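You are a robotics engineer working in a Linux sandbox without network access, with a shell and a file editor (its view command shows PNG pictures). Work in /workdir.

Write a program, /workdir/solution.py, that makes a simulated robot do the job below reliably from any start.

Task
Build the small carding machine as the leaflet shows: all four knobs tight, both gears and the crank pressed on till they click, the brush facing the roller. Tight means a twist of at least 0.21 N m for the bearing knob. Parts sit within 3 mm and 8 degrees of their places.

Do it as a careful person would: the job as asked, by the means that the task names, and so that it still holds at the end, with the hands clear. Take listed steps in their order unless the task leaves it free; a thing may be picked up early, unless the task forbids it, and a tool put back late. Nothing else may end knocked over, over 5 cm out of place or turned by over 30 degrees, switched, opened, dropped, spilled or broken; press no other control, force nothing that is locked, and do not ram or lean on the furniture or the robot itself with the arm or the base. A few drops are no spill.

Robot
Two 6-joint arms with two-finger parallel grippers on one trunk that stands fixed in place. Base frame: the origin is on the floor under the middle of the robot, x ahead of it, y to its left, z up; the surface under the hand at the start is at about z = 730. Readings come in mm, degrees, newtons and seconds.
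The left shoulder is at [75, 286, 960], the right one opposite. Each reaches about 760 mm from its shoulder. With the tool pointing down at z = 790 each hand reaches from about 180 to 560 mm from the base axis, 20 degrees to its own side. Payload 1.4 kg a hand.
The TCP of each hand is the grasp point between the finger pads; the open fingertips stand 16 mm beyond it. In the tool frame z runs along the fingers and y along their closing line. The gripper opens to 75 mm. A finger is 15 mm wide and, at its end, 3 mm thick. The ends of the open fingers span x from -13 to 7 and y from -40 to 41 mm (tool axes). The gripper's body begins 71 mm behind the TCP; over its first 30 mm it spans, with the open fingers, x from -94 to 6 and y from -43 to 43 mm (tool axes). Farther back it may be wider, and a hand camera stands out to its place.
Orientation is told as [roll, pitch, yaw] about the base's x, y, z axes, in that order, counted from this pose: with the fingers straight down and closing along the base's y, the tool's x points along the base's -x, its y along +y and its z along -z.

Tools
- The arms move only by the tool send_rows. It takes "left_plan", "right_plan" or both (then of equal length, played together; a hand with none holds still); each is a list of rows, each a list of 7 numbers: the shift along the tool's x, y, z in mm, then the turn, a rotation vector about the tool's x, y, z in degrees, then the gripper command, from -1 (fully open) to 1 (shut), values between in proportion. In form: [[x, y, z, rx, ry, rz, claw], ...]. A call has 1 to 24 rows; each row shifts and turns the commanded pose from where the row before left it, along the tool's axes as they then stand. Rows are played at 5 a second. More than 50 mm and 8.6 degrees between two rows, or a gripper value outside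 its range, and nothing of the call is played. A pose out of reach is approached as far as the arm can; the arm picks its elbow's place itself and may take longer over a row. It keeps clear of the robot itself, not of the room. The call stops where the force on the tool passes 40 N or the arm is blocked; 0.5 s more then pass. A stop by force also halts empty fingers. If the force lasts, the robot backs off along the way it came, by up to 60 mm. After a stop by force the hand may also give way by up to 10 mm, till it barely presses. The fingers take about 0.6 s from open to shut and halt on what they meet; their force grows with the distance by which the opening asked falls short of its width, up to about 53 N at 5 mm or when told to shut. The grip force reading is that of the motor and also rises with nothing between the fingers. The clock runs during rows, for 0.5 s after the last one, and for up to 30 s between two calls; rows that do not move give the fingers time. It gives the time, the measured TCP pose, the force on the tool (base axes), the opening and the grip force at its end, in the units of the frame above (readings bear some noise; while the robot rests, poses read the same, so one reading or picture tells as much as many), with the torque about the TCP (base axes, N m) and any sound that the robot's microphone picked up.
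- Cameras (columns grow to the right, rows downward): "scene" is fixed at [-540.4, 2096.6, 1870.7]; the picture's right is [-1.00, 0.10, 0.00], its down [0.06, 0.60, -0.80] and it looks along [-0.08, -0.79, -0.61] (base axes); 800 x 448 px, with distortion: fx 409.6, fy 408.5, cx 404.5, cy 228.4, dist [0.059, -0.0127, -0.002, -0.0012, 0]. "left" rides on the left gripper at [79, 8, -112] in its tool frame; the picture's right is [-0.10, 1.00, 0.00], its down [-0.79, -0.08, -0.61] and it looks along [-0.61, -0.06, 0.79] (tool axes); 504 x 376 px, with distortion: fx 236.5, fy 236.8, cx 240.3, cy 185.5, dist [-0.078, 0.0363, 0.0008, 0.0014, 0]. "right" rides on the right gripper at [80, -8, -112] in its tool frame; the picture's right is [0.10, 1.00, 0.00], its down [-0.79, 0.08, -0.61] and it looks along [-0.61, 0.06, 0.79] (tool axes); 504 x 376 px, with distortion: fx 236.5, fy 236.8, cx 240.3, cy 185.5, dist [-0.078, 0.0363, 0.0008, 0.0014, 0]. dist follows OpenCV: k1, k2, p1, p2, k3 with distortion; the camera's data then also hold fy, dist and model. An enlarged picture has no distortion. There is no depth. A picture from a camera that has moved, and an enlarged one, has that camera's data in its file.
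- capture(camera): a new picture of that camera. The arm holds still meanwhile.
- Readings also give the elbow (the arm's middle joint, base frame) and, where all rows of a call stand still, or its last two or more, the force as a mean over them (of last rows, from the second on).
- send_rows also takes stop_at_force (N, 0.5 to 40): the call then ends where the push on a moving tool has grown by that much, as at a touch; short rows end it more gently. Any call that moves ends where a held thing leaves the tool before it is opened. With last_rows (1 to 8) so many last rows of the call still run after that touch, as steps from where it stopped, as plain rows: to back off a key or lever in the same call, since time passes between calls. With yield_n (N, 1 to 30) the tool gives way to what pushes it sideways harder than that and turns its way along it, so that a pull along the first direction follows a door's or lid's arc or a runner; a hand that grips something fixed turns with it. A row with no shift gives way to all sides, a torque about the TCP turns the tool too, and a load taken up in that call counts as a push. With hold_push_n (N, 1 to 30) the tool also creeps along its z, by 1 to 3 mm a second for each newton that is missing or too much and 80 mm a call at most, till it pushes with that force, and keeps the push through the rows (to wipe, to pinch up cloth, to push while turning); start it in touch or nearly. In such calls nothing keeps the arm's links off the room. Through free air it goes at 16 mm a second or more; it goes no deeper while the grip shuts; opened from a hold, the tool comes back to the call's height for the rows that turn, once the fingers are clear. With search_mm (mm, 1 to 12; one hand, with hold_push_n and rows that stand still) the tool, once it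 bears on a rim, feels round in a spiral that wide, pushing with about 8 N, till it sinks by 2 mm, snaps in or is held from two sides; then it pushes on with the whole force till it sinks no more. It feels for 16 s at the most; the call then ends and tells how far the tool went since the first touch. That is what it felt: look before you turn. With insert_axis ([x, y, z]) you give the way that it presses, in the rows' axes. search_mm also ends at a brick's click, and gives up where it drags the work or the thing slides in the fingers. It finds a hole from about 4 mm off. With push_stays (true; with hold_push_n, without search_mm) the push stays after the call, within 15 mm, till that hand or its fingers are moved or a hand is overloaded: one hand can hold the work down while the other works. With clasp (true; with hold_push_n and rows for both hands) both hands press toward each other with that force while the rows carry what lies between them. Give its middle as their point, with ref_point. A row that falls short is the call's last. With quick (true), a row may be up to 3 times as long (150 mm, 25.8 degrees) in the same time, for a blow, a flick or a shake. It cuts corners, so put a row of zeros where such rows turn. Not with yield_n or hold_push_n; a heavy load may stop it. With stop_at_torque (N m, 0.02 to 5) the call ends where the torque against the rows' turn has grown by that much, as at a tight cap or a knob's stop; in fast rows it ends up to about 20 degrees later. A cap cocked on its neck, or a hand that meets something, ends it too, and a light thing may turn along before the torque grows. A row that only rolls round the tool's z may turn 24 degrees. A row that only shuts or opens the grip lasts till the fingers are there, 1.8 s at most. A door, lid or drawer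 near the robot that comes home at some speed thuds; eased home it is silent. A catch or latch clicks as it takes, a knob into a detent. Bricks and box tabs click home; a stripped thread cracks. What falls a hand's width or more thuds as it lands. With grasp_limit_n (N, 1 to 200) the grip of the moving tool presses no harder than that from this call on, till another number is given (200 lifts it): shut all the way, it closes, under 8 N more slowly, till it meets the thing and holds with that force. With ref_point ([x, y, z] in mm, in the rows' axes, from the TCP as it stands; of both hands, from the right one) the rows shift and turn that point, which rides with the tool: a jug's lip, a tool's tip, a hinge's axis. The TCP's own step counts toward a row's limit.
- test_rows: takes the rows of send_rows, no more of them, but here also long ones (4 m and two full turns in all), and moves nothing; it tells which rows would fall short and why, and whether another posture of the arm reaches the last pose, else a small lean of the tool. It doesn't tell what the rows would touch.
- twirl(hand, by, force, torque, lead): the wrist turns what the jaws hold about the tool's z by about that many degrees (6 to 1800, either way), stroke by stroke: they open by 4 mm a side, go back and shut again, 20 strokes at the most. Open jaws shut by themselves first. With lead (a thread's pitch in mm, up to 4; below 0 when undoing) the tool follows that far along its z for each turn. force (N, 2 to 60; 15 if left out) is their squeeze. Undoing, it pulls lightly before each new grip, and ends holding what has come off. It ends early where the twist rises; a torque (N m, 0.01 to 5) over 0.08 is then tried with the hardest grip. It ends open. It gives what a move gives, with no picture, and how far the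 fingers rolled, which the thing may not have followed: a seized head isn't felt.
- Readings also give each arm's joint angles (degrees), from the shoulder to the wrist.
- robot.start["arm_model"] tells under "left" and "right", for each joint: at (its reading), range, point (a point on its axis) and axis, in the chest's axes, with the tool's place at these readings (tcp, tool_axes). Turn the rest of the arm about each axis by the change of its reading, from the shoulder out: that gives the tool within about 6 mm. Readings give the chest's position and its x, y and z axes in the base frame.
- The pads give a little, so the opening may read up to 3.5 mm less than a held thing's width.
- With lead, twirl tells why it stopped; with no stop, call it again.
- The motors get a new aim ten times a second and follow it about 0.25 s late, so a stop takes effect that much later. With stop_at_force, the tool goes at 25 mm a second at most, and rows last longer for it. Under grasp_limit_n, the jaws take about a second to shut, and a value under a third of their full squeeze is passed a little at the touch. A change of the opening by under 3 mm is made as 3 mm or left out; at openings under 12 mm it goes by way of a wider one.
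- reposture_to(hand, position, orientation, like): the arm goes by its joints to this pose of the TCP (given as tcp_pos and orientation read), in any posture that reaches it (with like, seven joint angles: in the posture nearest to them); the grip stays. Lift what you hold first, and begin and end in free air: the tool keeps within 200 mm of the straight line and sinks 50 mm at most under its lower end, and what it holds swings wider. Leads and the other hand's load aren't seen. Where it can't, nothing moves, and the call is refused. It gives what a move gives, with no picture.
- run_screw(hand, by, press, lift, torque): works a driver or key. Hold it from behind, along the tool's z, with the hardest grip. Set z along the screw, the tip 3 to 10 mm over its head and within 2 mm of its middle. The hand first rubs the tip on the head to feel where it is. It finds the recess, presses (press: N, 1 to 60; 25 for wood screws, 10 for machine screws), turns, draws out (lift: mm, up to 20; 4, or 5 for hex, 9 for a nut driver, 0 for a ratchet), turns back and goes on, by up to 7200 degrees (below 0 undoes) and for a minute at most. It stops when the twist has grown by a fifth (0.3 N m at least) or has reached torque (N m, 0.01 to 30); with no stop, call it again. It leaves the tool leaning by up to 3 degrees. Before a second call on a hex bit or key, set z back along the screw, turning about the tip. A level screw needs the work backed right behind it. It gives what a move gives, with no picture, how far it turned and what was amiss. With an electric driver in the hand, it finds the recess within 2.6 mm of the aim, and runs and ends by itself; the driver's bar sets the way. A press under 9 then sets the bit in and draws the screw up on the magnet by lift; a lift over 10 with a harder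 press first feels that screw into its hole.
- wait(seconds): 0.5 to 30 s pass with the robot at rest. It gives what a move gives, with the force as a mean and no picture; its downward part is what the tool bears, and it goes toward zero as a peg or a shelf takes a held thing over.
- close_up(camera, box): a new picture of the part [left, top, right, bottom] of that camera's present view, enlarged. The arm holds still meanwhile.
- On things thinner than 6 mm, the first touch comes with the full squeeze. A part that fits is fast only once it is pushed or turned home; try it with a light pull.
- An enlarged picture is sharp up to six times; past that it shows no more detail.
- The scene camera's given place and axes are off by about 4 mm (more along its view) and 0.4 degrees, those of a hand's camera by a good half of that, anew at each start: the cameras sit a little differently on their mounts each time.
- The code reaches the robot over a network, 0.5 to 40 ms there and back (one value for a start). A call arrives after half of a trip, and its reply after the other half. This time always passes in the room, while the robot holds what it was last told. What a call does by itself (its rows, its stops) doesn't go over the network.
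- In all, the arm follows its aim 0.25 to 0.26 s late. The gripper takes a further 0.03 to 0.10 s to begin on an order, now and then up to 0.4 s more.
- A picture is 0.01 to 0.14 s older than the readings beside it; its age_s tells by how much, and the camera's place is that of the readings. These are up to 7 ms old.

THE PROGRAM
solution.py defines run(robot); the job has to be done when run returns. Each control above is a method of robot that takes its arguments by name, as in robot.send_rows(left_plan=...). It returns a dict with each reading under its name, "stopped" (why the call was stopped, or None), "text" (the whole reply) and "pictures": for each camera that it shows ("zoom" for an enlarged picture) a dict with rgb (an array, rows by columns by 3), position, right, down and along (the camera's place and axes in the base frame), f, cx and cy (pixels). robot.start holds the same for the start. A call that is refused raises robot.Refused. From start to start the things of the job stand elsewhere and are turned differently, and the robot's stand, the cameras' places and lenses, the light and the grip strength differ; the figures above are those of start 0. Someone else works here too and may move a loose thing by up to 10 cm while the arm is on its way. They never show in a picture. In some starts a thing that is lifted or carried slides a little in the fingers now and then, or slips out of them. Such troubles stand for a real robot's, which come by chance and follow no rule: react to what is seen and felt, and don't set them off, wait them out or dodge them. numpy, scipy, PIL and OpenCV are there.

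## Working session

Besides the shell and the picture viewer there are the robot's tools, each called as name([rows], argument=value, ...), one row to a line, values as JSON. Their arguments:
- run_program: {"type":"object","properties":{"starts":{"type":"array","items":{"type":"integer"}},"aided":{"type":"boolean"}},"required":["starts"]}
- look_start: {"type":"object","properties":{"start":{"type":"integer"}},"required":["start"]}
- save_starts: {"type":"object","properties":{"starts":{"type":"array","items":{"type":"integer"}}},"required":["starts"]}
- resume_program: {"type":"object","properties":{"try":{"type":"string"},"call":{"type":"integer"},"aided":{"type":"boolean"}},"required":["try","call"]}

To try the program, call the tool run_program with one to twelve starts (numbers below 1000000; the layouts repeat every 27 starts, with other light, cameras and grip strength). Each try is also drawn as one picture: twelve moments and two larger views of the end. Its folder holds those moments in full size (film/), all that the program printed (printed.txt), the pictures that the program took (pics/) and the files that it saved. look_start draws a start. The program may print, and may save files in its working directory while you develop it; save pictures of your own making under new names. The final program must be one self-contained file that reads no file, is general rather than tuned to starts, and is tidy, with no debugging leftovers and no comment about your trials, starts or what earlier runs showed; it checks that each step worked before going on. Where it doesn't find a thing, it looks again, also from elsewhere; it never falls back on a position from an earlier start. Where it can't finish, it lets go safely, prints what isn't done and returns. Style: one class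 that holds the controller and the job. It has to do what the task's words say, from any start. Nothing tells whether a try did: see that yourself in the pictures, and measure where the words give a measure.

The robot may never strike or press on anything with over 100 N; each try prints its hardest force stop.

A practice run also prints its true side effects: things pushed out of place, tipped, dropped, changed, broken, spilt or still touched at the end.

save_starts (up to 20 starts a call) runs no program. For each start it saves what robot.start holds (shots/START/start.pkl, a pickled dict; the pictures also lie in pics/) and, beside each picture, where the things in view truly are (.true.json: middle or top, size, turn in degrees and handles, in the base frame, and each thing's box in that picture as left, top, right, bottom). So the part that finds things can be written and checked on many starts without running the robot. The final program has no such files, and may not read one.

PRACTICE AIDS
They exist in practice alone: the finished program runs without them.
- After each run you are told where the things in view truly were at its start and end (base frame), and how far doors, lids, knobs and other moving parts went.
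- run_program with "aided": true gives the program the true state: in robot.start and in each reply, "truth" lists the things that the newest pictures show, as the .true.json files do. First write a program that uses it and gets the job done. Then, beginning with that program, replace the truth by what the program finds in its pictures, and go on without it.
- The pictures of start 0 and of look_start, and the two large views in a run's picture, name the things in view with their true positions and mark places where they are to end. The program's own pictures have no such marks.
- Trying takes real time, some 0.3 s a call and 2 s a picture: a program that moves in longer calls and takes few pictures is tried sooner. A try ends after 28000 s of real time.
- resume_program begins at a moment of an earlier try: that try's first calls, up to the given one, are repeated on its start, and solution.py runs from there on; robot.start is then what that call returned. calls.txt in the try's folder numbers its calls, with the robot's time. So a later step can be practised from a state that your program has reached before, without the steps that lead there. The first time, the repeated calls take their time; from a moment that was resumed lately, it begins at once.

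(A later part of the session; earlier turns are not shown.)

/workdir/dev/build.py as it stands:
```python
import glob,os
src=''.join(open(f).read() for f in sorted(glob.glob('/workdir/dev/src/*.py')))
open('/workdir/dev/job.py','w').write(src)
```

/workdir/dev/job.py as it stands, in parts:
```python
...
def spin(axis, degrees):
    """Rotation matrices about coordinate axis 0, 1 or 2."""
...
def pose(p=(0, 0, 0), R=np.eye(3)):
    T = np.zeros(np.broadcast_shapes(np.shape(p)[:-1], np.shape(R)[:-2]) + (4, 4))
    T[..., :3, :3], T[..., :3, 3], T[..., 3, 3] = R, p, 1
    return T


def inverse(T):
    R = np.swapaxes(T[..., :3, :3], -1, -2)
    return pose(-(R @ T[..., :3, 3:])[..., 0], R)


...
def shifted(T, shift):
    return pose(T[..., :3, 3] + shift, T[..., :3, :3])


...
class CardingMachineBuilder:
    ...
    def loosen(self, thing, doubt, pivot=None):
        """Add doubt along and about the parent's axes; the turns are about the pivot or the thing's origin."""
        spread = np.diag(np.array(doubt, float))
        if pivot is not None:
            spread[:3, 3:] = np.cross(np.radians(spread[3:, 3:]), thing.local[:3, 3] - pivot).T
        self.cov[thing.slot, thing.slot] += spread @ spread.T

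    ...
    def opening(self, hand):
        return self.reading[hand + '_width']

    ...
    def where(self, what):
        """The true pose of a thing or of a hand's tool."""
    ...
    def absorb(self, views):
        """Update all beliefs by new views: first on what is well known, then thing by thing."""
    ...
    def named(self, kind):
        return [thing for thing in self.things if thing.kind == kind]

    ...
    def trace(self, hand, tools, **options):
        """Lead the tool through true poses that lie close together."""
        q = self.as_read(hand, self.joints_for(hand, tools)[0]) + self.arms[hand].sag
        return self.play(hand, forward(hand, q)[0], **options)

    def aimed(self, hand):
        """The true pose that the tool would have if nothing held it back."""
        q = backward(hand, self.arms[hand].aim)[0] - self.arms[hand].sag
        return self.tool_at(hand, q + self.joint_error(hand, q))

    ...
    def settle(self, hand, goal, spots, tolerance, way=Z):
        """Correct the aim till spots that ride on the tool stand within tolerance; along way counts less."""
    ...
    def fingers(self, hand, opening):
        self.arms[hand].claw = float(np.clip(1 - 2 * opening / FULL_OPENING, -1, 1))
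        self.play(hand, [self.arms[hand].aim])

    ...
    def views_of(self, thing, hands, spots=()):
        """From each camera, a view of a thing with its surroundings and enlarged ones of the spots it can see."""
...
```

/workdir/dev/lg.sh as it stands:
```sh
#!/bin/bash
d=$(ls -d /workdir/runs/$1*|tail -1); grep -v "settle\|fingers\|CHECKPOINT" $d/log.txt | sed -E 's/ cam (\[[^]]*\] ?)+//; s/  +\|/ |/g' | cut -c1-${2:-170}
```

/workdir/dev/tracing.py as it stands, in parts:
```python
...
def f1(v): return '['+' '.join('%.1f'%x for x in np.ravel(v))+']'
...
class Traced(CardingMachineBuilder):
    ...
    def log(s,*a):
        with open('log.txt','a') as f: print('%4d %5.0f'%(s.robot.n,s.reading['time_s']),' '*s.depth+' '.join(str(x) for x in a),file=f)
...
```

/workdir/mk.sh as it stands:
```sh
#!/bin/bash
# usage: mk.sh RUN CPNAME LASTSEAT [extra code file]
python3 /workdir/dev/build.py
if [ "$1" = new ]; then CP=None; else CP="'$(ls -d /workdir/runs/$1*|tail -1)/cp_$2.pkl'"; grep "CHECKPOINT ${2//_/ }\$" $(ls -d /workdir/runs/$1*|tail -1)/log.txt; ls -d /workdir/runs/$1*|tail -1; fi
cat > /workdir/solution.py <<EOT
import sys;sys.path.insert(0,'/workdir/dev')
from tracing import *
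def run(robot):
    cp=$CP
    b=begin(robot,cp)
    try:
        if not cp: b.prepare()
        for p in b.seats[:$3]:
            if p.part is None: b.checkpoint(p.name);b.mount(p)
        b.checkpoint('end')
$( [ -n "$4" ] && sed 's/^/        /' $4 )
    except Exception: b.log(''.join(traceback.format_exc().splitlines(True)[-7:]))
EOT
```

resume_program(try="030_start22", call=616)

```text
start 22: the program ran to its end; ended at 848 s after 62 calls; force stops 0; side effects: sampler knob0 is still touched; picture: runs/031_start22/film.png
truly, at the start (base frame, mm): feed chute middle [314.0, 145.0, 749.0], turned -2.0 degrees; bearing block middle [395.0, 378.0, 747.0], turned 0.0 degrees; bearing cap middle [395.0, -338.0, 746.0], turned 0.0 degrees; brass washer middle [260.0, -70.0, 749.0], turned -90.0 degrees; brass washer middle [260.0, -120.0, 749.0], turned -90.0 degrees; bearing block middle [374.0, 474.0, 744.0], turned 171.0 degrees; bearing cap middle [395.0, -386.0, 746.0], turned 0.0 degrees; brass washer middle [260.0, -170.0, 749.0], turned -90.0 degrees; brass washer middle [260.0, -220.0, 749.0], turned -90.0 degrees; large carding roller middle [467.0, 277.0, 798.0], turned -90.0 degrees; small carding roller middle [474.0, -243.0, 768.0], turned -90.0 degrees; packer brush middle [335.0, -93.0, 777.0], turned -90.0 degrees; batt pick middle [335.0, 25.0, 793.0], turned -90.0 degrees; bearing knob middle [264.0, 246.0, 755.0], turned -121.0 degrees; bearing knob middle [353.0, -23.0, 755.0], turned 92.0 degrees; bearing knob middle [210.0, -129.0, 746.0], turned 163.0 degrees
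truly, at the end (base frame, mm): feed chute middle [485.0, 127.0, 797.0], turned 90.0 degrees; bearing block middle [444.0, 5.0, 813.0], turned -90.0 degrees; bearing cap middle [445.0, 5.0, 828.0], turned 90.0 degrees; brass washer middle [525.0, 113.0, 837.0], turned -90.0 degrees; brass washer middle [445.0, 113.0, 837.0], turned -121.0 degrees; bearing block middle [526.0, 5.0, 813.0], turned 90.0 degrees; bearing cap middle [526.0, 5.0, 828.0], turned 90.0 degrees; brass washer middle [445.0, -104.0, 837.0], turned 147.0 degrees; large carding roller middle [473.0, -36.0, 821.0], turned -91.0 degrees; small carding roller middle [480.0, 45.0, 821.0], turned -91.0 degrees; packer brush middle [335.0, -94.0, 777.0], turned -90.0 degrees; batt pick middle [335.0, 25.0, 793.0], turned -90.0 degrees; bearing knob middle [445.0, 113.0, 855.0], turned -12.0 degrees; bearing knob middle [353.0, -23.0, 755.0], turned 92.0 degrees; bearing knob middle [214.0, 175.0, 746.0], turned -102.0 degrees; large yellow gear middle [325.0, 273.0, 798.0], turned -90.0 degrees
```

```bash
cd /workdir; dev/lg.sh 031 250; grep CHECK runs/031*/log.txt
```

```text
 619   691 look#123 lr| frame 0.76/231 | knob 0.87/135 [-0.1 -0.8 -0.3 0.2 -0.4 0.0]
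 619   691 short 5.37
 620   697 back F [-1.3 0.9 -1.2] M [-0.03, 0.0, -0.02] w 42.1 None [-0.3 -0.6 9.4] ang 59.9
 621   698 shut F [1.8 -1.2 0.1] M [0.01, 0.05, -0.02] w 26.7 None [0.1 -0.7 9.4] ang 59.9
 622   703 turn F [-5.3 2.1 0.6] M [0.05, -0.03, 0.02] w 26.7 None [-0.9 -2.0 8.3] ang -99.6
 624   708 back F [-1.1 0.9 -0.8] M [-0.01, -0.01, 0.01] w 41.7 None [0.3 -0.3 9.0] ang 59.9
 625   710 shut F [0.6 -1.0 0.2] M [-0.09, -0.06, -0.01] w 25.8 None [0.1 -1.0 9.0] ang 60.0
 626   715 turn F [-3.3 1.7 -0.2] M [-0.02, 0.03, 0.04] w 25.1 None [-0.8 -1.5 8.1] ang -99.8
 628   721 back F [0.4 -0.6 0.2] M [0.03, 0.0, 0.0] w 42.0 None [0.9 -0.5 8.5] ang 59.8
 629   722 shut F [0.6 -0.2 0.9] M [-0.02, -0.01, -0.03] w 26.7 None [0.7 -0.7 8.3] ang 59.9
 630   727 turn F [2.5 -1.0 -0.2] M [-0.01, 0.0, 0.08] w 26.7 None [-0.5 -1.9 8.0] ang -99.7
 633   728 look#124 lr| frame 0.78/225 | knob 0.87/132 [0.0 -0.1 -1.3 -0.1 -0.1 0.0]
 633   728 short 4.03
 634   733 back F [3.6 -1.9 0.7] M [0.04, 0.05, -0.04] w 41.7 None [1.0 -2.1 8.6] ang 59.8
 635   734 shut F [-0.7 -0.1 -0.8] M [-0.01, -0.03, 0.01] w 25.6 None [0.3 -0.8 8.3] ang 59.8
 636   739 turn F [-2.5 1.5 0.4] M [-0.06, 0.25, 0.09] w 24.9 None [-1.2 -2.8 7.9] ang -99.7
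 638   744 back F [-2.8 2.5 0.2] M [-0.02, -0.01, -0.02] w 41.9 None [-0.5 -0.6 7.8] ang 59.7
 639   745 shut F [-0.3 0.8 0.2] M [0.01, 0.08, 0.01] w 26.7 None [-0.1 -0.8 8.0] ang 59.7
 640   751 turn F [-4.4 0.9 -0.4] M [0.18, 0.14, 0.01] w 26.7 None [-0.5 -0.4 7.6] ang -99.8
 642   757 back F [-3.2 1.6 -0.4] M [0.0, -0.01, -0.03] w 41.9 None [-0.6 -0.6 7.5] ang 59.9
 643   758 shut F [0.4 1.4 0.6] M [0.11, 0.16, -0.01] w 25.1 None [-0.2 -0.7 7.6] ang 59.9
 644   763 turn F [-4.3 0.7 -0.2] M [-0.06, -0.13, 0.08] w 24.9 None [-0.5 -0.5 7.0] ang -99.8
 647   764 look#125 lr| frame 0.77/231 | knob 0.87/132 [0.0 -0.1 -1.4 -0.1 -0.1 0.0]
 647   764 short 2.66
 648   770 back F [2.3 -0.7 0.2] M [-0.05, -0.02, -0.05] w 41.9 None [-0.5 -1.6 7.4] ang 59.8
 649   770 shut F [0.0 -0.3 0.4] M [-0.02, 0.02, 0.02] w 26.7 None [-0.5 -1.0 7.3] ang 60.0
 650   776 turn F [-6.1 2.3 0.1] M [-0.06, -0.09, 0.06] w 26.7 None [-0.7 -1.3 6.5] ang -99.6
 652   782 back F [-0.3 0.7 0.4] M [0.0, 0.02, -0.01] w 41.7 None [0.1 -1.0 7.8] ang 59.7
 653   782 shut F [-0.7 -0.2 1.2] M [-0.04, -0.03, -0.04] w 25.5 None [0.3 -0.6 8.0] ang 59.7
 654   787 turn F [-3.1 1.2 0.8] M [-0.02, 0.01, 0.06] w 24.8 None [-1.2 -2.0 7.3] ang -99.7
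 656   793 back F [-1.6 1.6 -0.4] M [-0.03, -0.02, -0.05] w 41.9 None [-0.1 -0.7 7.5] ang 59.6
 657   794 shut F [-0.2 0.2 0.1] M [-0.08, -0.03, 0.0] w 26.7 None [-0.0 -1.0 7.5] ang 59.8
 658   799 turn F [-5.9 1.9 0.7] M [-0.01, -0.09, 0.06] w 26.7 None [-0.2 -1.0 6.7] ang -99.5
 661   800 look#126 lr| frame 0.76/236 | knob 0.87/130 [-0.0 -0.0 -1.3 -0.0 -0.0 0.0]
 661   800 short 1.35
 662   805 back F [-3.1 2.4 -0.2] M [-0.02, -0.02, -0.04] w 41.9 None [-0.2 -2.0 6.8] ang 59.9
 663   806 shut F [0.3 -0.4 1.4] M [0.03, 0.03, 0.04] w 25.1 None [-0.6 -1.4 7.1] ang 59.7
 664   812 turn F [2.5 -0.1 0.4] M [0.04, 0.02, 0.05] w 24.9 None [0.0 -0.7 6.8] ang -99.6
 666   817 back F [4.4 -2.5 0.9] M [0.04, 0.06, -0.04] w 41.9 None [0.7 -2.5 7.8] ang 59.8
 667   818 shut F [0.5 -0.3 -0.3] M [0.02, 0.08, 0.0] w 26.7 None [0.3 -0.5 6.4] ang 59.9
 668   824 turn F [-4.5 1.1 0.0] M [0.09, 0.14, 0.04] w 26.7 None [-1.3 -2.2 5.7] ang -99.4
 670   829 back F [3.2 -0.9 0.4] M [0.04, 0.01, -0.04] w 41.7 None [0.6 -1.5 6.5] ang 59.8
 671   830 shut F [-1.0 1.1 0.1] M [-0.15, -0.16, -0.03] w 25.1 None [0.2 -0.8 6.1] ang 59.9
 672   835 turn F [-3.8 0.9 0.0] M [-0.02, 0.04, 0.02] w 24.9 None [-1.0 -1.7 5.4] ang -99.8
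 675   836 look#127 lr| frame 0.80/234 | knob 0.87/128 [-0.0 -0.0 -1.2 -0.0 0.0 -0.0]
 675   836 short 0.10
 676   842 back F [-2.2 2.4 -0.4] M [-0.02, -0.03, -0.07] w 41.9 None [-0.8 -2.2 6.2] ang 59.6
 677   843 shut F [-0.8 0.6 1.2] M [0.08, 0.01, 0.01] w 26.7 None [-1.0 -1.6 5.5] ang 59.7
 678   848 STOP left stopped in row 18 (left hand): the torque grew by the amount asked; the commanded pose is now the measured one None left joints allow a turn about the tool's z of: [40.0, -200.0] stopped in row 18 (left hand): the torque grew by 
 678   848 turn F [1.0 -0.2 1.1] M [0.04, -0.15, -0.08] w 26.7 None [0.8 0.3 5.2] ang -69.9
 616   690 CHECKPOINT end
 667   818 CHECKPOINT low10
 671   830 CHECKPOINT low11
 677   843 CHECKPOINT low12
 678   848 CHECKPOINT stop
```

```bash
cd /workdir; cat > dev/x1.py <<'EOF'
place=b.seats[13];goal=place.poses[0]
hand='left';thing=[t for t in b.named('knob') if t.parent is b.frame][0];hands=list(SIDE);b.focus=thing
local=inverse(b.aimed(hand))@b.where(b.frame)@goal@pose(R=spin(2,60))
def tool(short,a=0): return b.where(b.frame)@shifted(goal,short*Z)@pose(R=spin(2,a))@inverse(local)
def tell(x):
    d=inverse(b.where(b.frame)@goal)@b.where(hand)@local
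    b.log(x,'F',f1(b.reading[hand+'_ft_force']),'M',b.reading[hand+'_moment'],'w',b.opening(hand),b.reading.get('sound'),f1(d[:3,3]),'ang %.1f'%np.degrees(np.arctan2(d[1,0],d[0,0])))
b.trace(hand,np.array([tool(0,a) for a in np.linspace(60,0,9)[1:]]));tell('turn')
for a in list(range(-10,-50,-10))+list(range(-50,-112,-3)):
    b.trace(hand,np.array([tool(0,a)]*3));tell('a %d'%a)
    if b.reading.get('sound'): break
print(b.reading['text'])
EOF
./mk.sh 031 low12 11 dev/x1.py
```

```text
 677   843 CHECKPOINT low12
/workdir/runs/031_start22
```

resume_program(try="031_start22", call=677)

```text
start 22: the program ran to its end; ended at 845 s after 2 calls; force stops 0; side effects: sampler knob0 is still touched; picture: runs/032_start22/film.png
truly, at the start (base frame, mm): feed chute middle [314.0, 145.0, 749.0], turned -2.0 degrees; bearing block middle [395.0, 378.0, 747.0], turned 0.0 degrees; bearing cap middle [395.0, -338.0, 746.0], turned 0.0 degrees; brass washer middle [260.0, -70.0, 749.0], turned -90.0 degrees; brass washer middle [260.0, -120.0, 749.0], turned -90.0 degrees; bearing block middle [374.0, 474.0, 744.0], turned 171.0 degrees; bearing cap middle [395.0, -386.0, 746.0], turned 0.0 degrees; brass washer middle [260.0, -170.0, 749.0], turned -90.0 degrees; brass washer middle [260.0, -220.0, 749.0], turned -90.0 degrees; large carding roller middle [467.0, 277.0, 798.0], turned -90.0 degrees; small carding roller middle [474.0, -243.0, 768.0], turned -90.0 degrees; packer brush middle [335.0, -93.0, 777.0], turned -90.0 degrees; batt pick middle [335.0, 25.0, 793.0], turned -90.0 degrees; bearing knob middle [264.0, 246.0, 755.0], turned -121.0 degrees; bearing knob middle [353.0, -23.0, 755.0], turned 92.0 degrees; bearing knob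 middle [210.0, -129.0, 746.0], turned 163.0 degrees
truly, at the end (base frame, mm): feed chute middle [485.0, 127.0, 797.0], turned 90.0 degrees; bearing block middle [444.0, 5.0, 813.0], turned -90.0 degrees; bearing cap middle [445.0, 5.0, 828.0], turned 90.0 degrees; brass washer middle [525.0, 113.0, 837.0], turned -90.0 degrees; brass washer middle [445.0, 113.0, 837.0], turned -121.0 degrees; bearing block middle [526.0, 5.0, 813.0], turned 90.0 degrees; bearing cap middle [526.0, 5.0, 828.0], turned 90.0 degrees; brass washer middle [525.0, -103.0, 837.0], turned -111.0 degrees; large carding roller middle [473.0, -36.0, 821.0], turned -91.0 degrees; small carding roller middle [480.0, 45.0, 821.0], turned -91.0 degrees; packer brush middle [335.0, -94.0, 777.0], turned -90.0 degrees; batt pick middle [335.0, 25.0, 793.0], turned -90.0 degrees; bearing knob middle [445.0, 113.0, 856.0], turned 58.0 degrees; bearing knob middle [353.0, -23.0, 755.0], turned 92.0 degrees; bearing knob middle [210.0, -129.0, 746.0], turned 163.0 degrees; bearing knob middle [214.0, 175.0, 746.0], turned -102.0 degrees
```

```bash
cd /workdir; dev/lg.sh 032 250; grep CHECK runs/032*/log.txt
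```

```text
 678   845 turn F [0.7 0.5 0.8] M [-0.18, 0.2, 0.06] w 26.7 None [0.1 -0.7 5.7] ang 0.4
 679   845                   ~^^^^^^
           ~~~~~~~~~~~~^^
Refused: row 1 steps farther than a row can; nothing moved

 677   843 CHECKPOINT end
```

```bash
cd /workdir; sed -i 's/range(-10,-50,-10)/range(-7,-50,-7)/' dev/x1.py; ./mk.sh 031 low12 11 dev/x1.py
```

```text
 677   843 CHECKPOINT low12
/workdir/runs/031_start22
```

resume_program(try="031_start22", call=677)

```text
start 22: the program ran to its end; ended at 876 s after 29 calls; force stops 0; side effects: sampler knob0 is still touched; picture: runs/033_start22/film.png
truly, at the start (base frame, mm): feed chute middle [314.0, 145.0, 749.0], turned -2.0 degrees; bearing block middle [395.0, 378.0, 747.0], turned 0.0 degrees; bearing cap middle [395.0, -338.0, 746.0], turned 0.0 degrees; brass washer middle [260.0, -70.0, 749.0], turned -90.0 degrees; brass washer middle [260.0, -120.0, 749.0], turned -90.0 degrees; bearing block middle [374.0, 474.0, 744.0], turned 171.0 degrees; bearing cap middle [395.0, -386.0, 746.0], turned 0.0 degrees; brass washer middle [260.0, -170.0, 749.0], turned -90.0 degrees; brass washer middle [260.0, -220.0, 749.0], turned -90.0 degrees; large carding roller middle [467.0, 277.0, 798.0], turned -90.0 degrees; small carding roller middle [474.0, -243.0, 768.0], turned -90.0 degrees; packer brush middle [335.0, -93.0, 777.0], turned -90.0 degrees; batt pick middle [335.0, 25.0, 793.0], turned -90.0 degrees; bearing knob middle [264.0, 246.0, 755.0], turned -121.0 degrees; bearing knob middle [353.0, -23.0, 755.0], turned 92.0 degrees; bearing knob middle [210.0, -129.0, 746.0], turned 163.0 degrees
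truly, at the end (base frame, mm): feed chute middle [485.0, 127.0, 797.0], turned 90.0 degrees; bearing block middle [444.0, 5.0, 813.0], turned -90.0 degrees; bearing cap middle [445.0, 5.0, 828.0], turned 90.0 degrees; brass washer middle [525.0, 113.0, 837.0], turned -90.0 degrees; brass washer middle [445.0, 113.0, 837.0], turned -121.0 degrees; bearing block middle [526.0, 5.0, 813.0], turned 90.0 degrees; bearing cap middle [526.0, 5.0, 828.0], turned 90.0 degrees; large carding roller middle [473.0, -36.0, 821.0], turned -91.0 degrees; small carding roller middle [479.0, 45.0, 821.0], turned -91.0 degrees; batt pick middle [335.0, 25.0, 793.0], turned -90.0 degrees; bearing knob middle [445.0, 113.0, 855.0], turned -37.0 degrees; bearing knob middle [353.0, -23.0, 755.0], turned 92.0 degrees; bearing knob middle [214.0, 175.0, 746.0], turned -102.0 degrees; large yellow gear middle [325.0, 273.0, 798.0], turned -90.0 degrees; small yellow gear middle [335.0, -181.0, 759.0], turned -90.0 degrees; roller crank middle [329.0, -260.0, 776.0], turned 90.0 degrees
time_s: 876.2
left_tcp_pos: [448.0, 115.6, 880.4]
left_orientation: [0.2, -21.9, -137.1]
left_ft_force: [-0.5, -0.5, 0.4]
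left_mean force: [-0.73, 0.67, 0.53]
left_moment: [0.11, 0.22, 0.18]
left_width: 26.5
left_finger_force: 52.7
left_joint angles: [22.8, 42.6, 0.0, 68.0, 78.6, 70.0, -115.9]
left_elbow: [242.8, 222.9, 1154.0]
right_tcp_pos: [401.1, -6.4, 971.5]
right_orientation: [-27.4, -35.0, 112.5]
right_ft_force: [0.9, -0.2, 0.1]
right_mean force: [0.1, -0.12, 0.1]
right_moment: [-0.01, -0.01, -0.02]
right_width: 32.3
right_finger_force: 0.0
right_joint angles: [37.2, 10.6, 0.0, 103.2, 27.9, 67.9, -58.7]
right_elbow: [114.0, -259.0, 1219.9]
left joints allow a turn about the tool's z of: [0.0, -60.0]
chest position: [0.0, 0.0, 960.1]
chest axes: [[1.0, 0.0, 0.0], [0.0, 1.0, 0.0], [0.0, 0.0, 1.0]]
```

```bash
cd /workdir; dev/lg.sh 033 250; cat runs/033*/printed.txt
```

```text
 678   845 turn F [2.5 -1.1 -0.1] M [-0.11, 0.1, 0.09] w 26.7 None [0.4 -0.2 5.8] ang 0.5
 679   846 a -7 F [-3.6 2.9 0.7] M [-0.19, 0.07, 0.07] w 26.7 None [0.2 -0.8 5.6] ang -6.6
 680   847 a -14 F [-1.0 1.3 0.3] M [-0.15, 0.22, 0.03] w 26.7 None [0.3 -1.0 5.6] ang -13.6
 681   848 a -21 F [-0.4 0.3 -0.2] M [-0.14, 0.18, 0.05] w 26.7 None [0.2 -1.0 5.5] ang -20.5
 682   849 a -28 F [0.0 0.6 -0.3] M [-0.06, 0.22, 0.03] w 26.7 None [0.3 -1.0 5.5] ang -27.4
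 683   850 a -35 F [0.2 1.0 0.7] M [-0.14, 0.25, 0.03] w 26.7 None [0.4 -1.4 5.6] ang -34.4
 684   852 a -42 F [-0.5 0.9 0.3] M [-0.08, 0.32, 0.07] w 26.7 None [0.4 -1.7 5.6] ang -41.3
 685   853 a -49 F [-1.6 1.0 0.1] M [-0.01, -0.01, 0.03] w 26.7 None [0.8 -1.7 5.5] ang -48.4
 686   854 a -50 F [-0.8 0.2 -0.1] M [-0.06, 0.2, 0.08] w 26.7 None [0.8 -1.5 5.6] ang -49.1
 687   855 a -53 F [0.5 0.1 0.0] M [-0.03, 0.34, 0.07] w 26.7 None [0.8 -1.5 5.5] ang -52.2
 688   856 a -56 F [-0.3 0.5 0.7] M [0.02, 0.29, 0.09] w 26.7 None [1.0 -1.3 5.5] ang -55.3
 689   857 a -59 F [-0.6 0.2 0.2] M [-0.06, 0.01, 0.1] w 26.7 None [0.8 -1.7 5.4] ang -58.2
 690   858 a -62 F [0.2 0.4 1.1] M [-0.01, 0.23, 0.09] w 26.7 None [0.7 -1.8 5.4] ang -61.0
 691   859 a -65 F [-0.6 0.2 -0.5] M [-0.01, 0.14, 0.08] w 26.7 None [0.7 -1.7 5.3] ang -64.0
 692   861 a -68 F [-1.2 -0.4 0.7] M [0.01, 0.08, 0.14] w 26.7 None [0.8 -1.6 5.4] ang -67.1
 693   862 a -71 F [0.5 -0.2 -0.2] M [-0.03, 0.0, 0.13] w 26.7 None [0.8 -1.8 5.5] ang -69.9
 694   863 a -74 F [-1.3 0.0 0.3] M [0.04, 0.18, 0.14] w 26.7 None [0.6 -1.9 5.4] ang -72.8
 695   864 a -77 F [-0.9 0.6 -0.1] M [-0.08, -0.13, 0.15] w 26.7 None [0.7 -1.9 5.4] ang -76.0
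 696   865 a -80 F [-1.1 0.9 0.3] M [-0.05, -0.11, 0.23] w 26.7 None [0.5 -2.0 5.4] ang -78.8
 697   866 a -83 F [0.6 -1.3 1.3] M [0.09, 0.26, 0.19] w 26.7 None [0.9 -1.7 5.2] ang -81.4
 698   867 a -86 F [-2.3 0.6 -0.9] M [0.0, 0.0, 0.21] w 26.7 None [0.7 -1.5 5.3] ang -84.4
 699   868 a -89 F [-0.4 0.1 0.5] M [0.03, 0.02, 0.28] w 26.7 None [0.5 -1.5 5.3] ang -87.4
 700   870 a -92 F [-2.0 0.7 0.1] M [-0.04, 0.03, 0.35] w 26.7 None [0.3 -1.9 5.2] ang -89.6
 701   871 a -95 F [-3.4 0.2 -0.7] M [-0.04, 0.03, 0.46] w 26.7 None [0.2 -1.7 5.2] ang -92.5
 702   872 a -98 F [-3.3 0.4 -0.2] M [-0.04, -0.02, 0.43] w 26.7 None [-0.3 -1.7 5.2] ang -95.3
 703   873 a -101 F [0.7 -0.7 0.2] M [0.17, 0.28, 0.3] w 26.7 None [0.5 -1.5 5.2] ang -98.4
 704   874 a -104 F [-0.1 0.9 0.1] M [0.12, 0.22, 0.31] w 26.7 None [0.3 -1.2 5.3] ang -101.6
 705   875 a -107 F [-0.2 0.3 0.7] M [0.11, 0.17, 0.21] w 26.5 None [0.6 -1.1 5.3] ang -105.2
 706   876 a -110 F [-0.5 -0.5 0.4] M [0.11, 0.22, 0.18] w 26.5 None [0.6 -1.2 5.3] ang -105.8
time_s: 876.2
left_tcp_pos: [448.0, 115.6, 880.4]
left_orientation: [0.2, -21.9, -137.1]
left_ft_force: [-0.5, -0.5, 0.4]
left_mean force: [-0.73, 0.67, 0.53]
left_moment: [0.11, 0.22, 0.18]
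left_width: 26.5
left_finger_force: 52.7
left_joint angles: [22.8, 42.6, 0.0, 68.0, 78.6, 70.0, -115.9]
left_elbow: [242.8, 222.9, 1154.0]
right_tcp_pos: [401.1, -6.4, 971.5]
right_orientation: [-27.4, -35.0, 112.5]
right_ft_force: [0.9, -0.2, 0.1]
right_mean force: [0.1, -0.12, 0.1]
right_moment: [-0.01, -0.01, -0.02]
right_width: 32.3
right_finger_force: 0.0
right_joint angles: [37.2, 10.6, 0.0, 103.2, 27.9, 67.9, -58.7]
right_elbow: [114.0, -259.0, 1219.9]
left joints allow a turn about the tool's z of: [0.0, -60.0]
chest position: [0.0, 0.0, 960.1]
chest axes: [[1.0, 0.0, 0.0], [0.0, 1.0, 0.0], [0.0, 0.0, 1.0]]
```

```bash
cd /workdir; python3 - <<'EOF'
s=open('dev/x1.py').read()
s=s[:s.index("b.trace(hand,np.array([tool(0,a) for")]
s+='''
b.trace(hand,np.array([tool(0,a) for a in np.linspace(60,-80,22)[1:]]));tell('turn')
for k in range(3):
    b.fingers(hand,42)
    b.trace(hand,np.array([tool(0,a) for a in np.linspace(-80 if k==0 else -20,20,16)[1:]]))
    b.settle(hand,tool(-1,20),[10*Z],1.0);b.fingers(hand,0);tell('shut')
    for a in range(18,-21,-2):
        b.trace(hand,np.array([tool(-1,a)]*2));tell('a %d'%a)
        if b.reading.get('sound'): break
    b.loosen(thing,[0,0,1,0,0,0]);b.absorb(b.views_of(thing,hands));b.log('short %.2f'%(thing.local[2,3]-100))
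    if b.reading.get('sound'): break
'''
open('dev/x1.py','w').write(s)
EOF
./mk.sh 031 low12 11 dev/x1.py
```

```text
 677   843 CHECKPOINT low12
/workdir/runs/031_start22
```

resume_program(try="031_start22", call=677)

```text
start 22: the program ran to its end; ended at 927 s after 83 calls; force stops 0; side effects: sampler knob0 is still touched; picture: runs/034_start22/film.png
truly, at the start (base frame, mm): feed chute middle [314.0, 145.0, 749.0], turned -2.0 degrees; bearing block middle [395.0, 378.0, 747.0], turned 0.0 degrees; bearing cap middle [395.0, -338.0, 746.0], turned 0.0 degrees; brass washer middle [260.0, -70.0, 749.0], turned -90.0 degrees; brass washer middle [260.0, -120.0, 749.0], turned -90.0 degrees; bearing block middle [374.0, 474.0, 744.0], turned 171.0 degrees; bearing cap middle [395.0, -386.0, 746.0], turned 0.0 degrees; brass washer middle [260.0, -170.0, 749.0], turned -90.0 degrees; brass washer middle [260.0, -220.0, 749.0], turned -90.0 degrees; large carding roller middle [467.0, 277.0, 798.0], turned -90.0 degrees; small carding roller middle [474.0, -243.0, 768.0], turned -90.0 degrees; packer brush middle [335.0, -93.0, 777.0], turned -90.0 degrees; batt pick middle [335.0, 25.0, 793.0], turned -90.0 degrees; bearing knob middle [264.0, 246.0, 755.0], turned -121.0 degrees; bearing knob middle [353.0, -23.0, 755.0], turned 92.0 degrees; bearing knob middle [210.0, -129.0, 746.0], turned 163.0 degrees
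truly, at the end (base frame, mm): feed chute middle [485.0, 127.0, 797.0], turned 90.0 degrees; bearing block middle [444.0, 5.0, 813.0], turned -90.0 degrees; bearing cap middle [445.0, 5.0, 828.0], turned 90.0 degrees; brass washer middle [525.0, 113.0, 837.0], turned -90.0 degrees; brass washer middle [445.0, 113.0, 837.0], turned -121.0 degrees; bearing block middle [526.0, 5.0, 813.0], turned 90.0 degrees; bearing cap middle [526.0, 5.0, 828.0], turned 90.0 degrees; large carding roller middle [473.0, -36.0, 821.0], turned -91.0 degrees; small carding roller middle [480.0, 45.0, 821.0], turned -91.0 degrees; batt pick middle [335.0, 25.0, 793.0], turned -90.0 degrees; bearing knob middle [445.0, 113.0, 855.0], turned -66.0 degrees; bearing knob middle [353.0, -23.0, 755.0], turned 92.0 degrees; bearing knob middle [214.0, 175.0, 746.0], turned -102.0 degrees; large yellow gear middle [325.0, 273.0, 798.0], turned -90.0 degrees; small yellow gear middle [335.0, -181.0, 759.0], turned -90.0 degrees; roller crank middle [329.0, -260.0, 776.0], turned 90.0 degrees
```

```bash
cd /workdir; dev/lg.sh 034 250
```

```text
 678   848 turn F [-2.6 0.5 -0.1] M [0.05, 0.23, 0.24] w 26.7 None [0.9 -1.1 5.3] ang -78.8
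 683   855 shut F [-1.5 1.1 0.5] M [0.02, -0.03, 0.06] w 26.3 None [0.3 0.4 0.6] ang 20.1
 684   856 a 18 F [-3.3 1.5 -1.0] M [-0.02, -0.03, 0.14] w 26.3 None [-0.0 -0.5 0.3] ang 19.3
 685   857 a 16 F [0.6 0.3 0.1] M [-0.12, -0.03, 0.27] w 26.3 None [0.2 -0.1 0.6] ang 17.8
 686   858 a 14 F [2.5 -1.7 2.5] M [-0.09, 0.13, 0.32] w 26.3 None [0.4 -0.0 0.8] ang 16.3
 687   858 a 12 F [-0.6 -0.5 0.2] M [-0.03, -0.06, 0.36] w 26.3 None [0.7 0.7 0.8] ang 14.7
 688   859 a 10 F [3.9 -2.0 1.3] M [0.01, 0.14, 0.25] w 26.3 None [0.1 -0.9 0.8] ang 12.5
 689   860 a 8 F [-0.4 -0.3 0.5] M [-0.04, -0.1, 0.38] w 26.5 None [0.2 0.2 0.7] ang 10.7
 690   861 a 6 F [0.9 0.5 1.3] M [-0.13, 0.12, 0.39] w 26.5 None [0.2 -0.0 0.8] ang 8.9
 691   862 a 4 F [-1.6 0.7 0.5] M [-0.13, -0.11, 0.41] w 26.5 None [0.2 0.2 0.8] ang 7.1
 692   863 a 2 F [-0.7 -0.2 1.0] M [-0.2, 0.02, 0.42] w 26.5 None [0.2 -0.1 0.8] ang 5.1
 693   864 a 0 F [1.3 -0.2 0.1] M [-0.08, 0.12, 0.52] w 26.5 None [0.2 -0.1 0.8] ang 3.5
 694   865 a -2 F [0.9 -0.6 0.8] M [0.05, -0.02, 0.49] w 26.5 None [0.1 -0.3 0.7] ang 1.6
 695   866 a -4 F [-0.2 -0.5 1.8] M [-0.1, 0.03, 0.54] w 26.5 None [0.3 -0.2 0.7] ang -0.5
 696   867 a -6 F [0.3 -0.4 0.8] M [-0.1, -0.03, 0.54] w 26.5 None [0.2 -0.6 0.7] ang -2.5
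 697   868 a -8 F [-2.9 0.8 -0.1] M [-0.11, -0.12, 0.58] w 26.5 None [0.0 -0.9 0.6] ang -4.0
 698   869 a -10 F [-1.2 0.8 0.8] M [-0.22, 0.11, 0.6] w 26.5 None [0.1 -0.8 0.7] ang -5.6
 699   870 a -12 F [-0.9 0.2 0.3] M [-0.2, 0.1, 0.66] w 26.5 None [0.1 -0.9 0.7] ang -7.6
 700   870 a -14 F [-1.3 -0.2 0.0] M [-0.17, 0.15, 0.65] w 26.5 None [0.2 -1.2 0.5] ang -9.5
 701   871 a -16 F [-1.9 0.1 0.4] M [-0.09, 0.11, 0.59] w 26.6 None [0.0 -0.9 0.4] ang -12.0
 702   872 a -18 F [-4.5 2.1 0.4] M [-0.09, 0.06, 0.62] w 26.7 None [0.2 -0.8 0.7] ang -14.1
 703   873 a -20 F [-0.6 0.1 0.4] M [-0.18, 0.16, 0.49] w 26.7 None [0.5 -1.4 0.9] ang -16.1
 705   873 look#128 lr| frame 0.84/453 | knob 0.87/72 [0.0 0.0 -0.3 0.0 0.0 0.0]
 705   873 short -0.24
 709   880 shut F [0.3 0.0 -0.7] M [-0.11, 0.1, -0.05] w 26.7 None [-0.7 0.0 -1.3] ang 20.2
 710   882 a 18 F [1.8 -1.3 0.2] M [0.08, -0.03, 0.17] w 26.7 None [-0.5 0.1 -1.2] ang 19.7
 711   882 a 16 F [-0.1 0.3 -0.1] M [-0.29, 0.0, 0.26] w 26.7 None [-0.7 -0.3 -1.4] ang 18.5
 712   883 a 14 F [1.2 -0.3 1.3] M [-0.34, -0.02, 0.22] w 26.5 None [-0.9 -0.4 -1.3] ang 16.1
 713   884 a 12 F [-0.7 0.7 -0.1] M [-0.28, 0.02, 0.21] w 26.5 None [-1.1 -0.2 -1.4] ang 14.0
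 714   885 a 10 F [0.4 0.5 0.0] M [-0.25, -0.04, 0.16] w 26.0 None [-1.2 -0.1 -1.5] ang 11.5
 715   886 a 8 F [1.3 0.7 0.4] M [-0.06, -0.01, 0.12] w 25.8 None [-0.9 -0.1 -1.4] ang 9.1
 716   887 a 6 F [0.5 -0.4 1.2] M [-0.23, -0.12, 0.03] w 25.5 None [-1.2 0.6 -1.5] ang 6.8
 717   888 a 4 F [0.2 0.9 1.6] M [-0.31, -0.12, 0.06] w 25.3 None [-1.6 0.5 -1.5] ang 5.4
 718   889 a 2 F [-3.7 1.5 1.5] M [-0.06, -0.08, 0.29] w 25.2 None [-1.7 0.2 -1.7] ang 4.2
 719   890 a 0 F [0.8 -0.1 -0.4] M [0.01, -0.04, 0.44] w 25.1 None [-1.5 0.6 -1.6] ang 3.3
 720   891 a -2 F [-0.4 -0.1 -0.4] M [-0.11, 0.03, 0.56] w 25.1 None [-1.7 0.1 -1.7] ang 2.2
 721   892 a -4 F [0.8 -1.0 0.1] M [-0.04, -0.01, 0.7] w 25.1 None [-1.6 -0.1 -1.7] ang 0.6
 722   892 a -6 F [-0.8 0.0 -0.3] M [-0.19, 0.03, 0.73] w 25.1 None [-1.6 -0.3 -1.7] ang -1.1
 723   893 a -8 F [-0.4 0.3 -1.2] M [-0.19, 0.07, 0.74] w 25.1 None [-1.4 -0.3 -1.5] ang -2.7
 724   894 a -10 F [1.4 -0.6 0.6] M [-0.18, 0.04, 0.76] w 25.1 None [-1.2 -0.2 -1.5] ang -4.7
 725   895 a -12 F [1.1 -0.3 0.2] M [-0.25, 0.09, 0.77] w 25.1 None [-1.2 -0.4 -1.5] ang -6.4
 726   896 a -14 F [-1.9 0.1 -0.1] M [-0.12, 0.14, 0.78] w 25.1 None [-1.2 -0.4 -1.6] ang -8.4
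 727   897 a -16 F [0.3 0.2 -0.2] M [-0.11, 0.22, 0.85] w 25.1 None [-1.4 -0.6 -1.6] ang -10.2
 728   898 a -18 F [-0.6 -0.1 0.2] M [-0.09, 0.2, 0.87] w 25.2 None [-1.3 -0.6 -1.6] ang -11.9
 729   899 a -20 F [-0.8 -0.5 1.3] M [-0.09, 0.2, 0.92] w 25.2 None [-1.3 -0.5 -1.7] ang -13.9
 731   899 look#129 lr| frame 0.85/455 | knob 0.88/76 [-0.0 -0.0 -0.1 -0.0 0.1 -0.0]
 731   899 short -0.37
 738   908 shut F [0.3 0.0 0.0] M [-0.02, -0.04, 0.05] w 26.5 None [-0.1 1.9 -1.3] ang 20.1
 739   909 a 18 F [-0.2 -1.2 -0.1] M [0.04, -0.11, 0.3] w 26.5 None [-0.1 1.7 -1.4] ang 19.9
 740   910 a 16 F [0.2 -1.7 0.7] M [-0.01, -0.04, 0.48] w 26.5 None [-0.1 1.4 -1.3] ang 19.3
 741   911 a 14 F [0.9 -2.4 1.3] M [0.08, 0.01, 0.6] w 26.6 None [-0.2 0.5 -1.5] ang 17.9
 742   912 a 12 F [0.7 -0.6 0.3] M [0.0, 0.1, 0.58] w 26.6 None [0.0 0.3 -1.6] ang 16.1
 743   913 a 10 F [-3.2 0.8 -0.1] M [-0.05, -0.18, 0.42] w 26.7 None [0.5 0.6 -1.7] ang 13.6
 744   914 a 8 F [0.1 -0.4 1.1] M [-0.17, 0.04, 0.46] w 26.7 None [0.8 0.6 -1.5] ang 11.6
 745   914 a 6 F [0.8 0.4 0.7] M [-0.17, 0.02, 0.47] w 26.7 None [0.6 0.5 -1.5] ang 9.4
 746   916 a 4 F [0.4 -2.0 0.1] M [-0.1, 0.06, 0.41] w 26.7 None [0.9 0.4 -1.2] ang 6.9
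 747   916 a 2 F [-1.2 0.6 0.7] M [-0.23, 0.04, 0.39] w 26.7 None [1.0 -0.0 -1.4] ang 4.7
 748   917 a 0 F [0.6 -0.5 0.5] M [-0.09, 0.07, 0.3] w 26.6 None [1.5 0.0 -1.5] ang 2.4
 749   918 a -2 F [-0.3 0.3 0.0] M [-0.16, 0.09, 0.28] w 26.5 None [1.8 -0.3 -1.5] ang 0.3
 750   919 a -4 F [0.9 -0.8 1.2] M [0.04, 0.02, 0.27] w 26.2 None [2.3 -0.8 -1.3] ang -2.3
 751   920 a -6 F [-1.0 0.9 0.4] M [-0.2, 0.06, 0.09] w 25.9 None [2.8 -0.9 -1.3] ang -4.7
 752   921 a -8 F [-1.0 0.3 -1.0] M [-0.17, 0.1, 0.15] w 25.6 None [3.1 -1.2 -1.4] ang -6.9
 753   922 a -10 F [-0.6 0.0 0.2] M [-0.09, 0.02, 0.03] w 25.3 None [3.4 -1.5 -1.4] ang -9.2
 754   923 a -12 F [-0.7 -0.7 0.6] M [0.02, -0.03, 0.21] w 25.2 None [3.6 -1.6 -1.5] ang -10.2
 755   924 a -14 F [-1.3 0.4 0.2] M [-0.07, -0.05, 0.43] w 25.1 None [3.5 -1.5 -1.4] ang -10.9
 756   925 a -16 F [-1.4 0.4 0.4] M [-0.14, -0.04, 0.56] w 25.1 None [3.2 -2.0 -1.5] ang -12.4
 757   926 a -18 F [1.7 -3.2 0.2] M [0.14, 0.02, 0.69] w 25.1 None [3.4 -1.4 -1.2] ang -13.9
 758   926 a -20 F [0.4 -1.9 0.8] M [-0.12, 0.0, 0.71] w 25.1 None [3.0 -1.9 -1.2] ang -15.3
 760   926 look#130 lr| frame 0.86/449 | knob 0.89/70 [-0.0 0.0 0.1 0.0 0.0 0.0]
 760   926 short -0.32
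```

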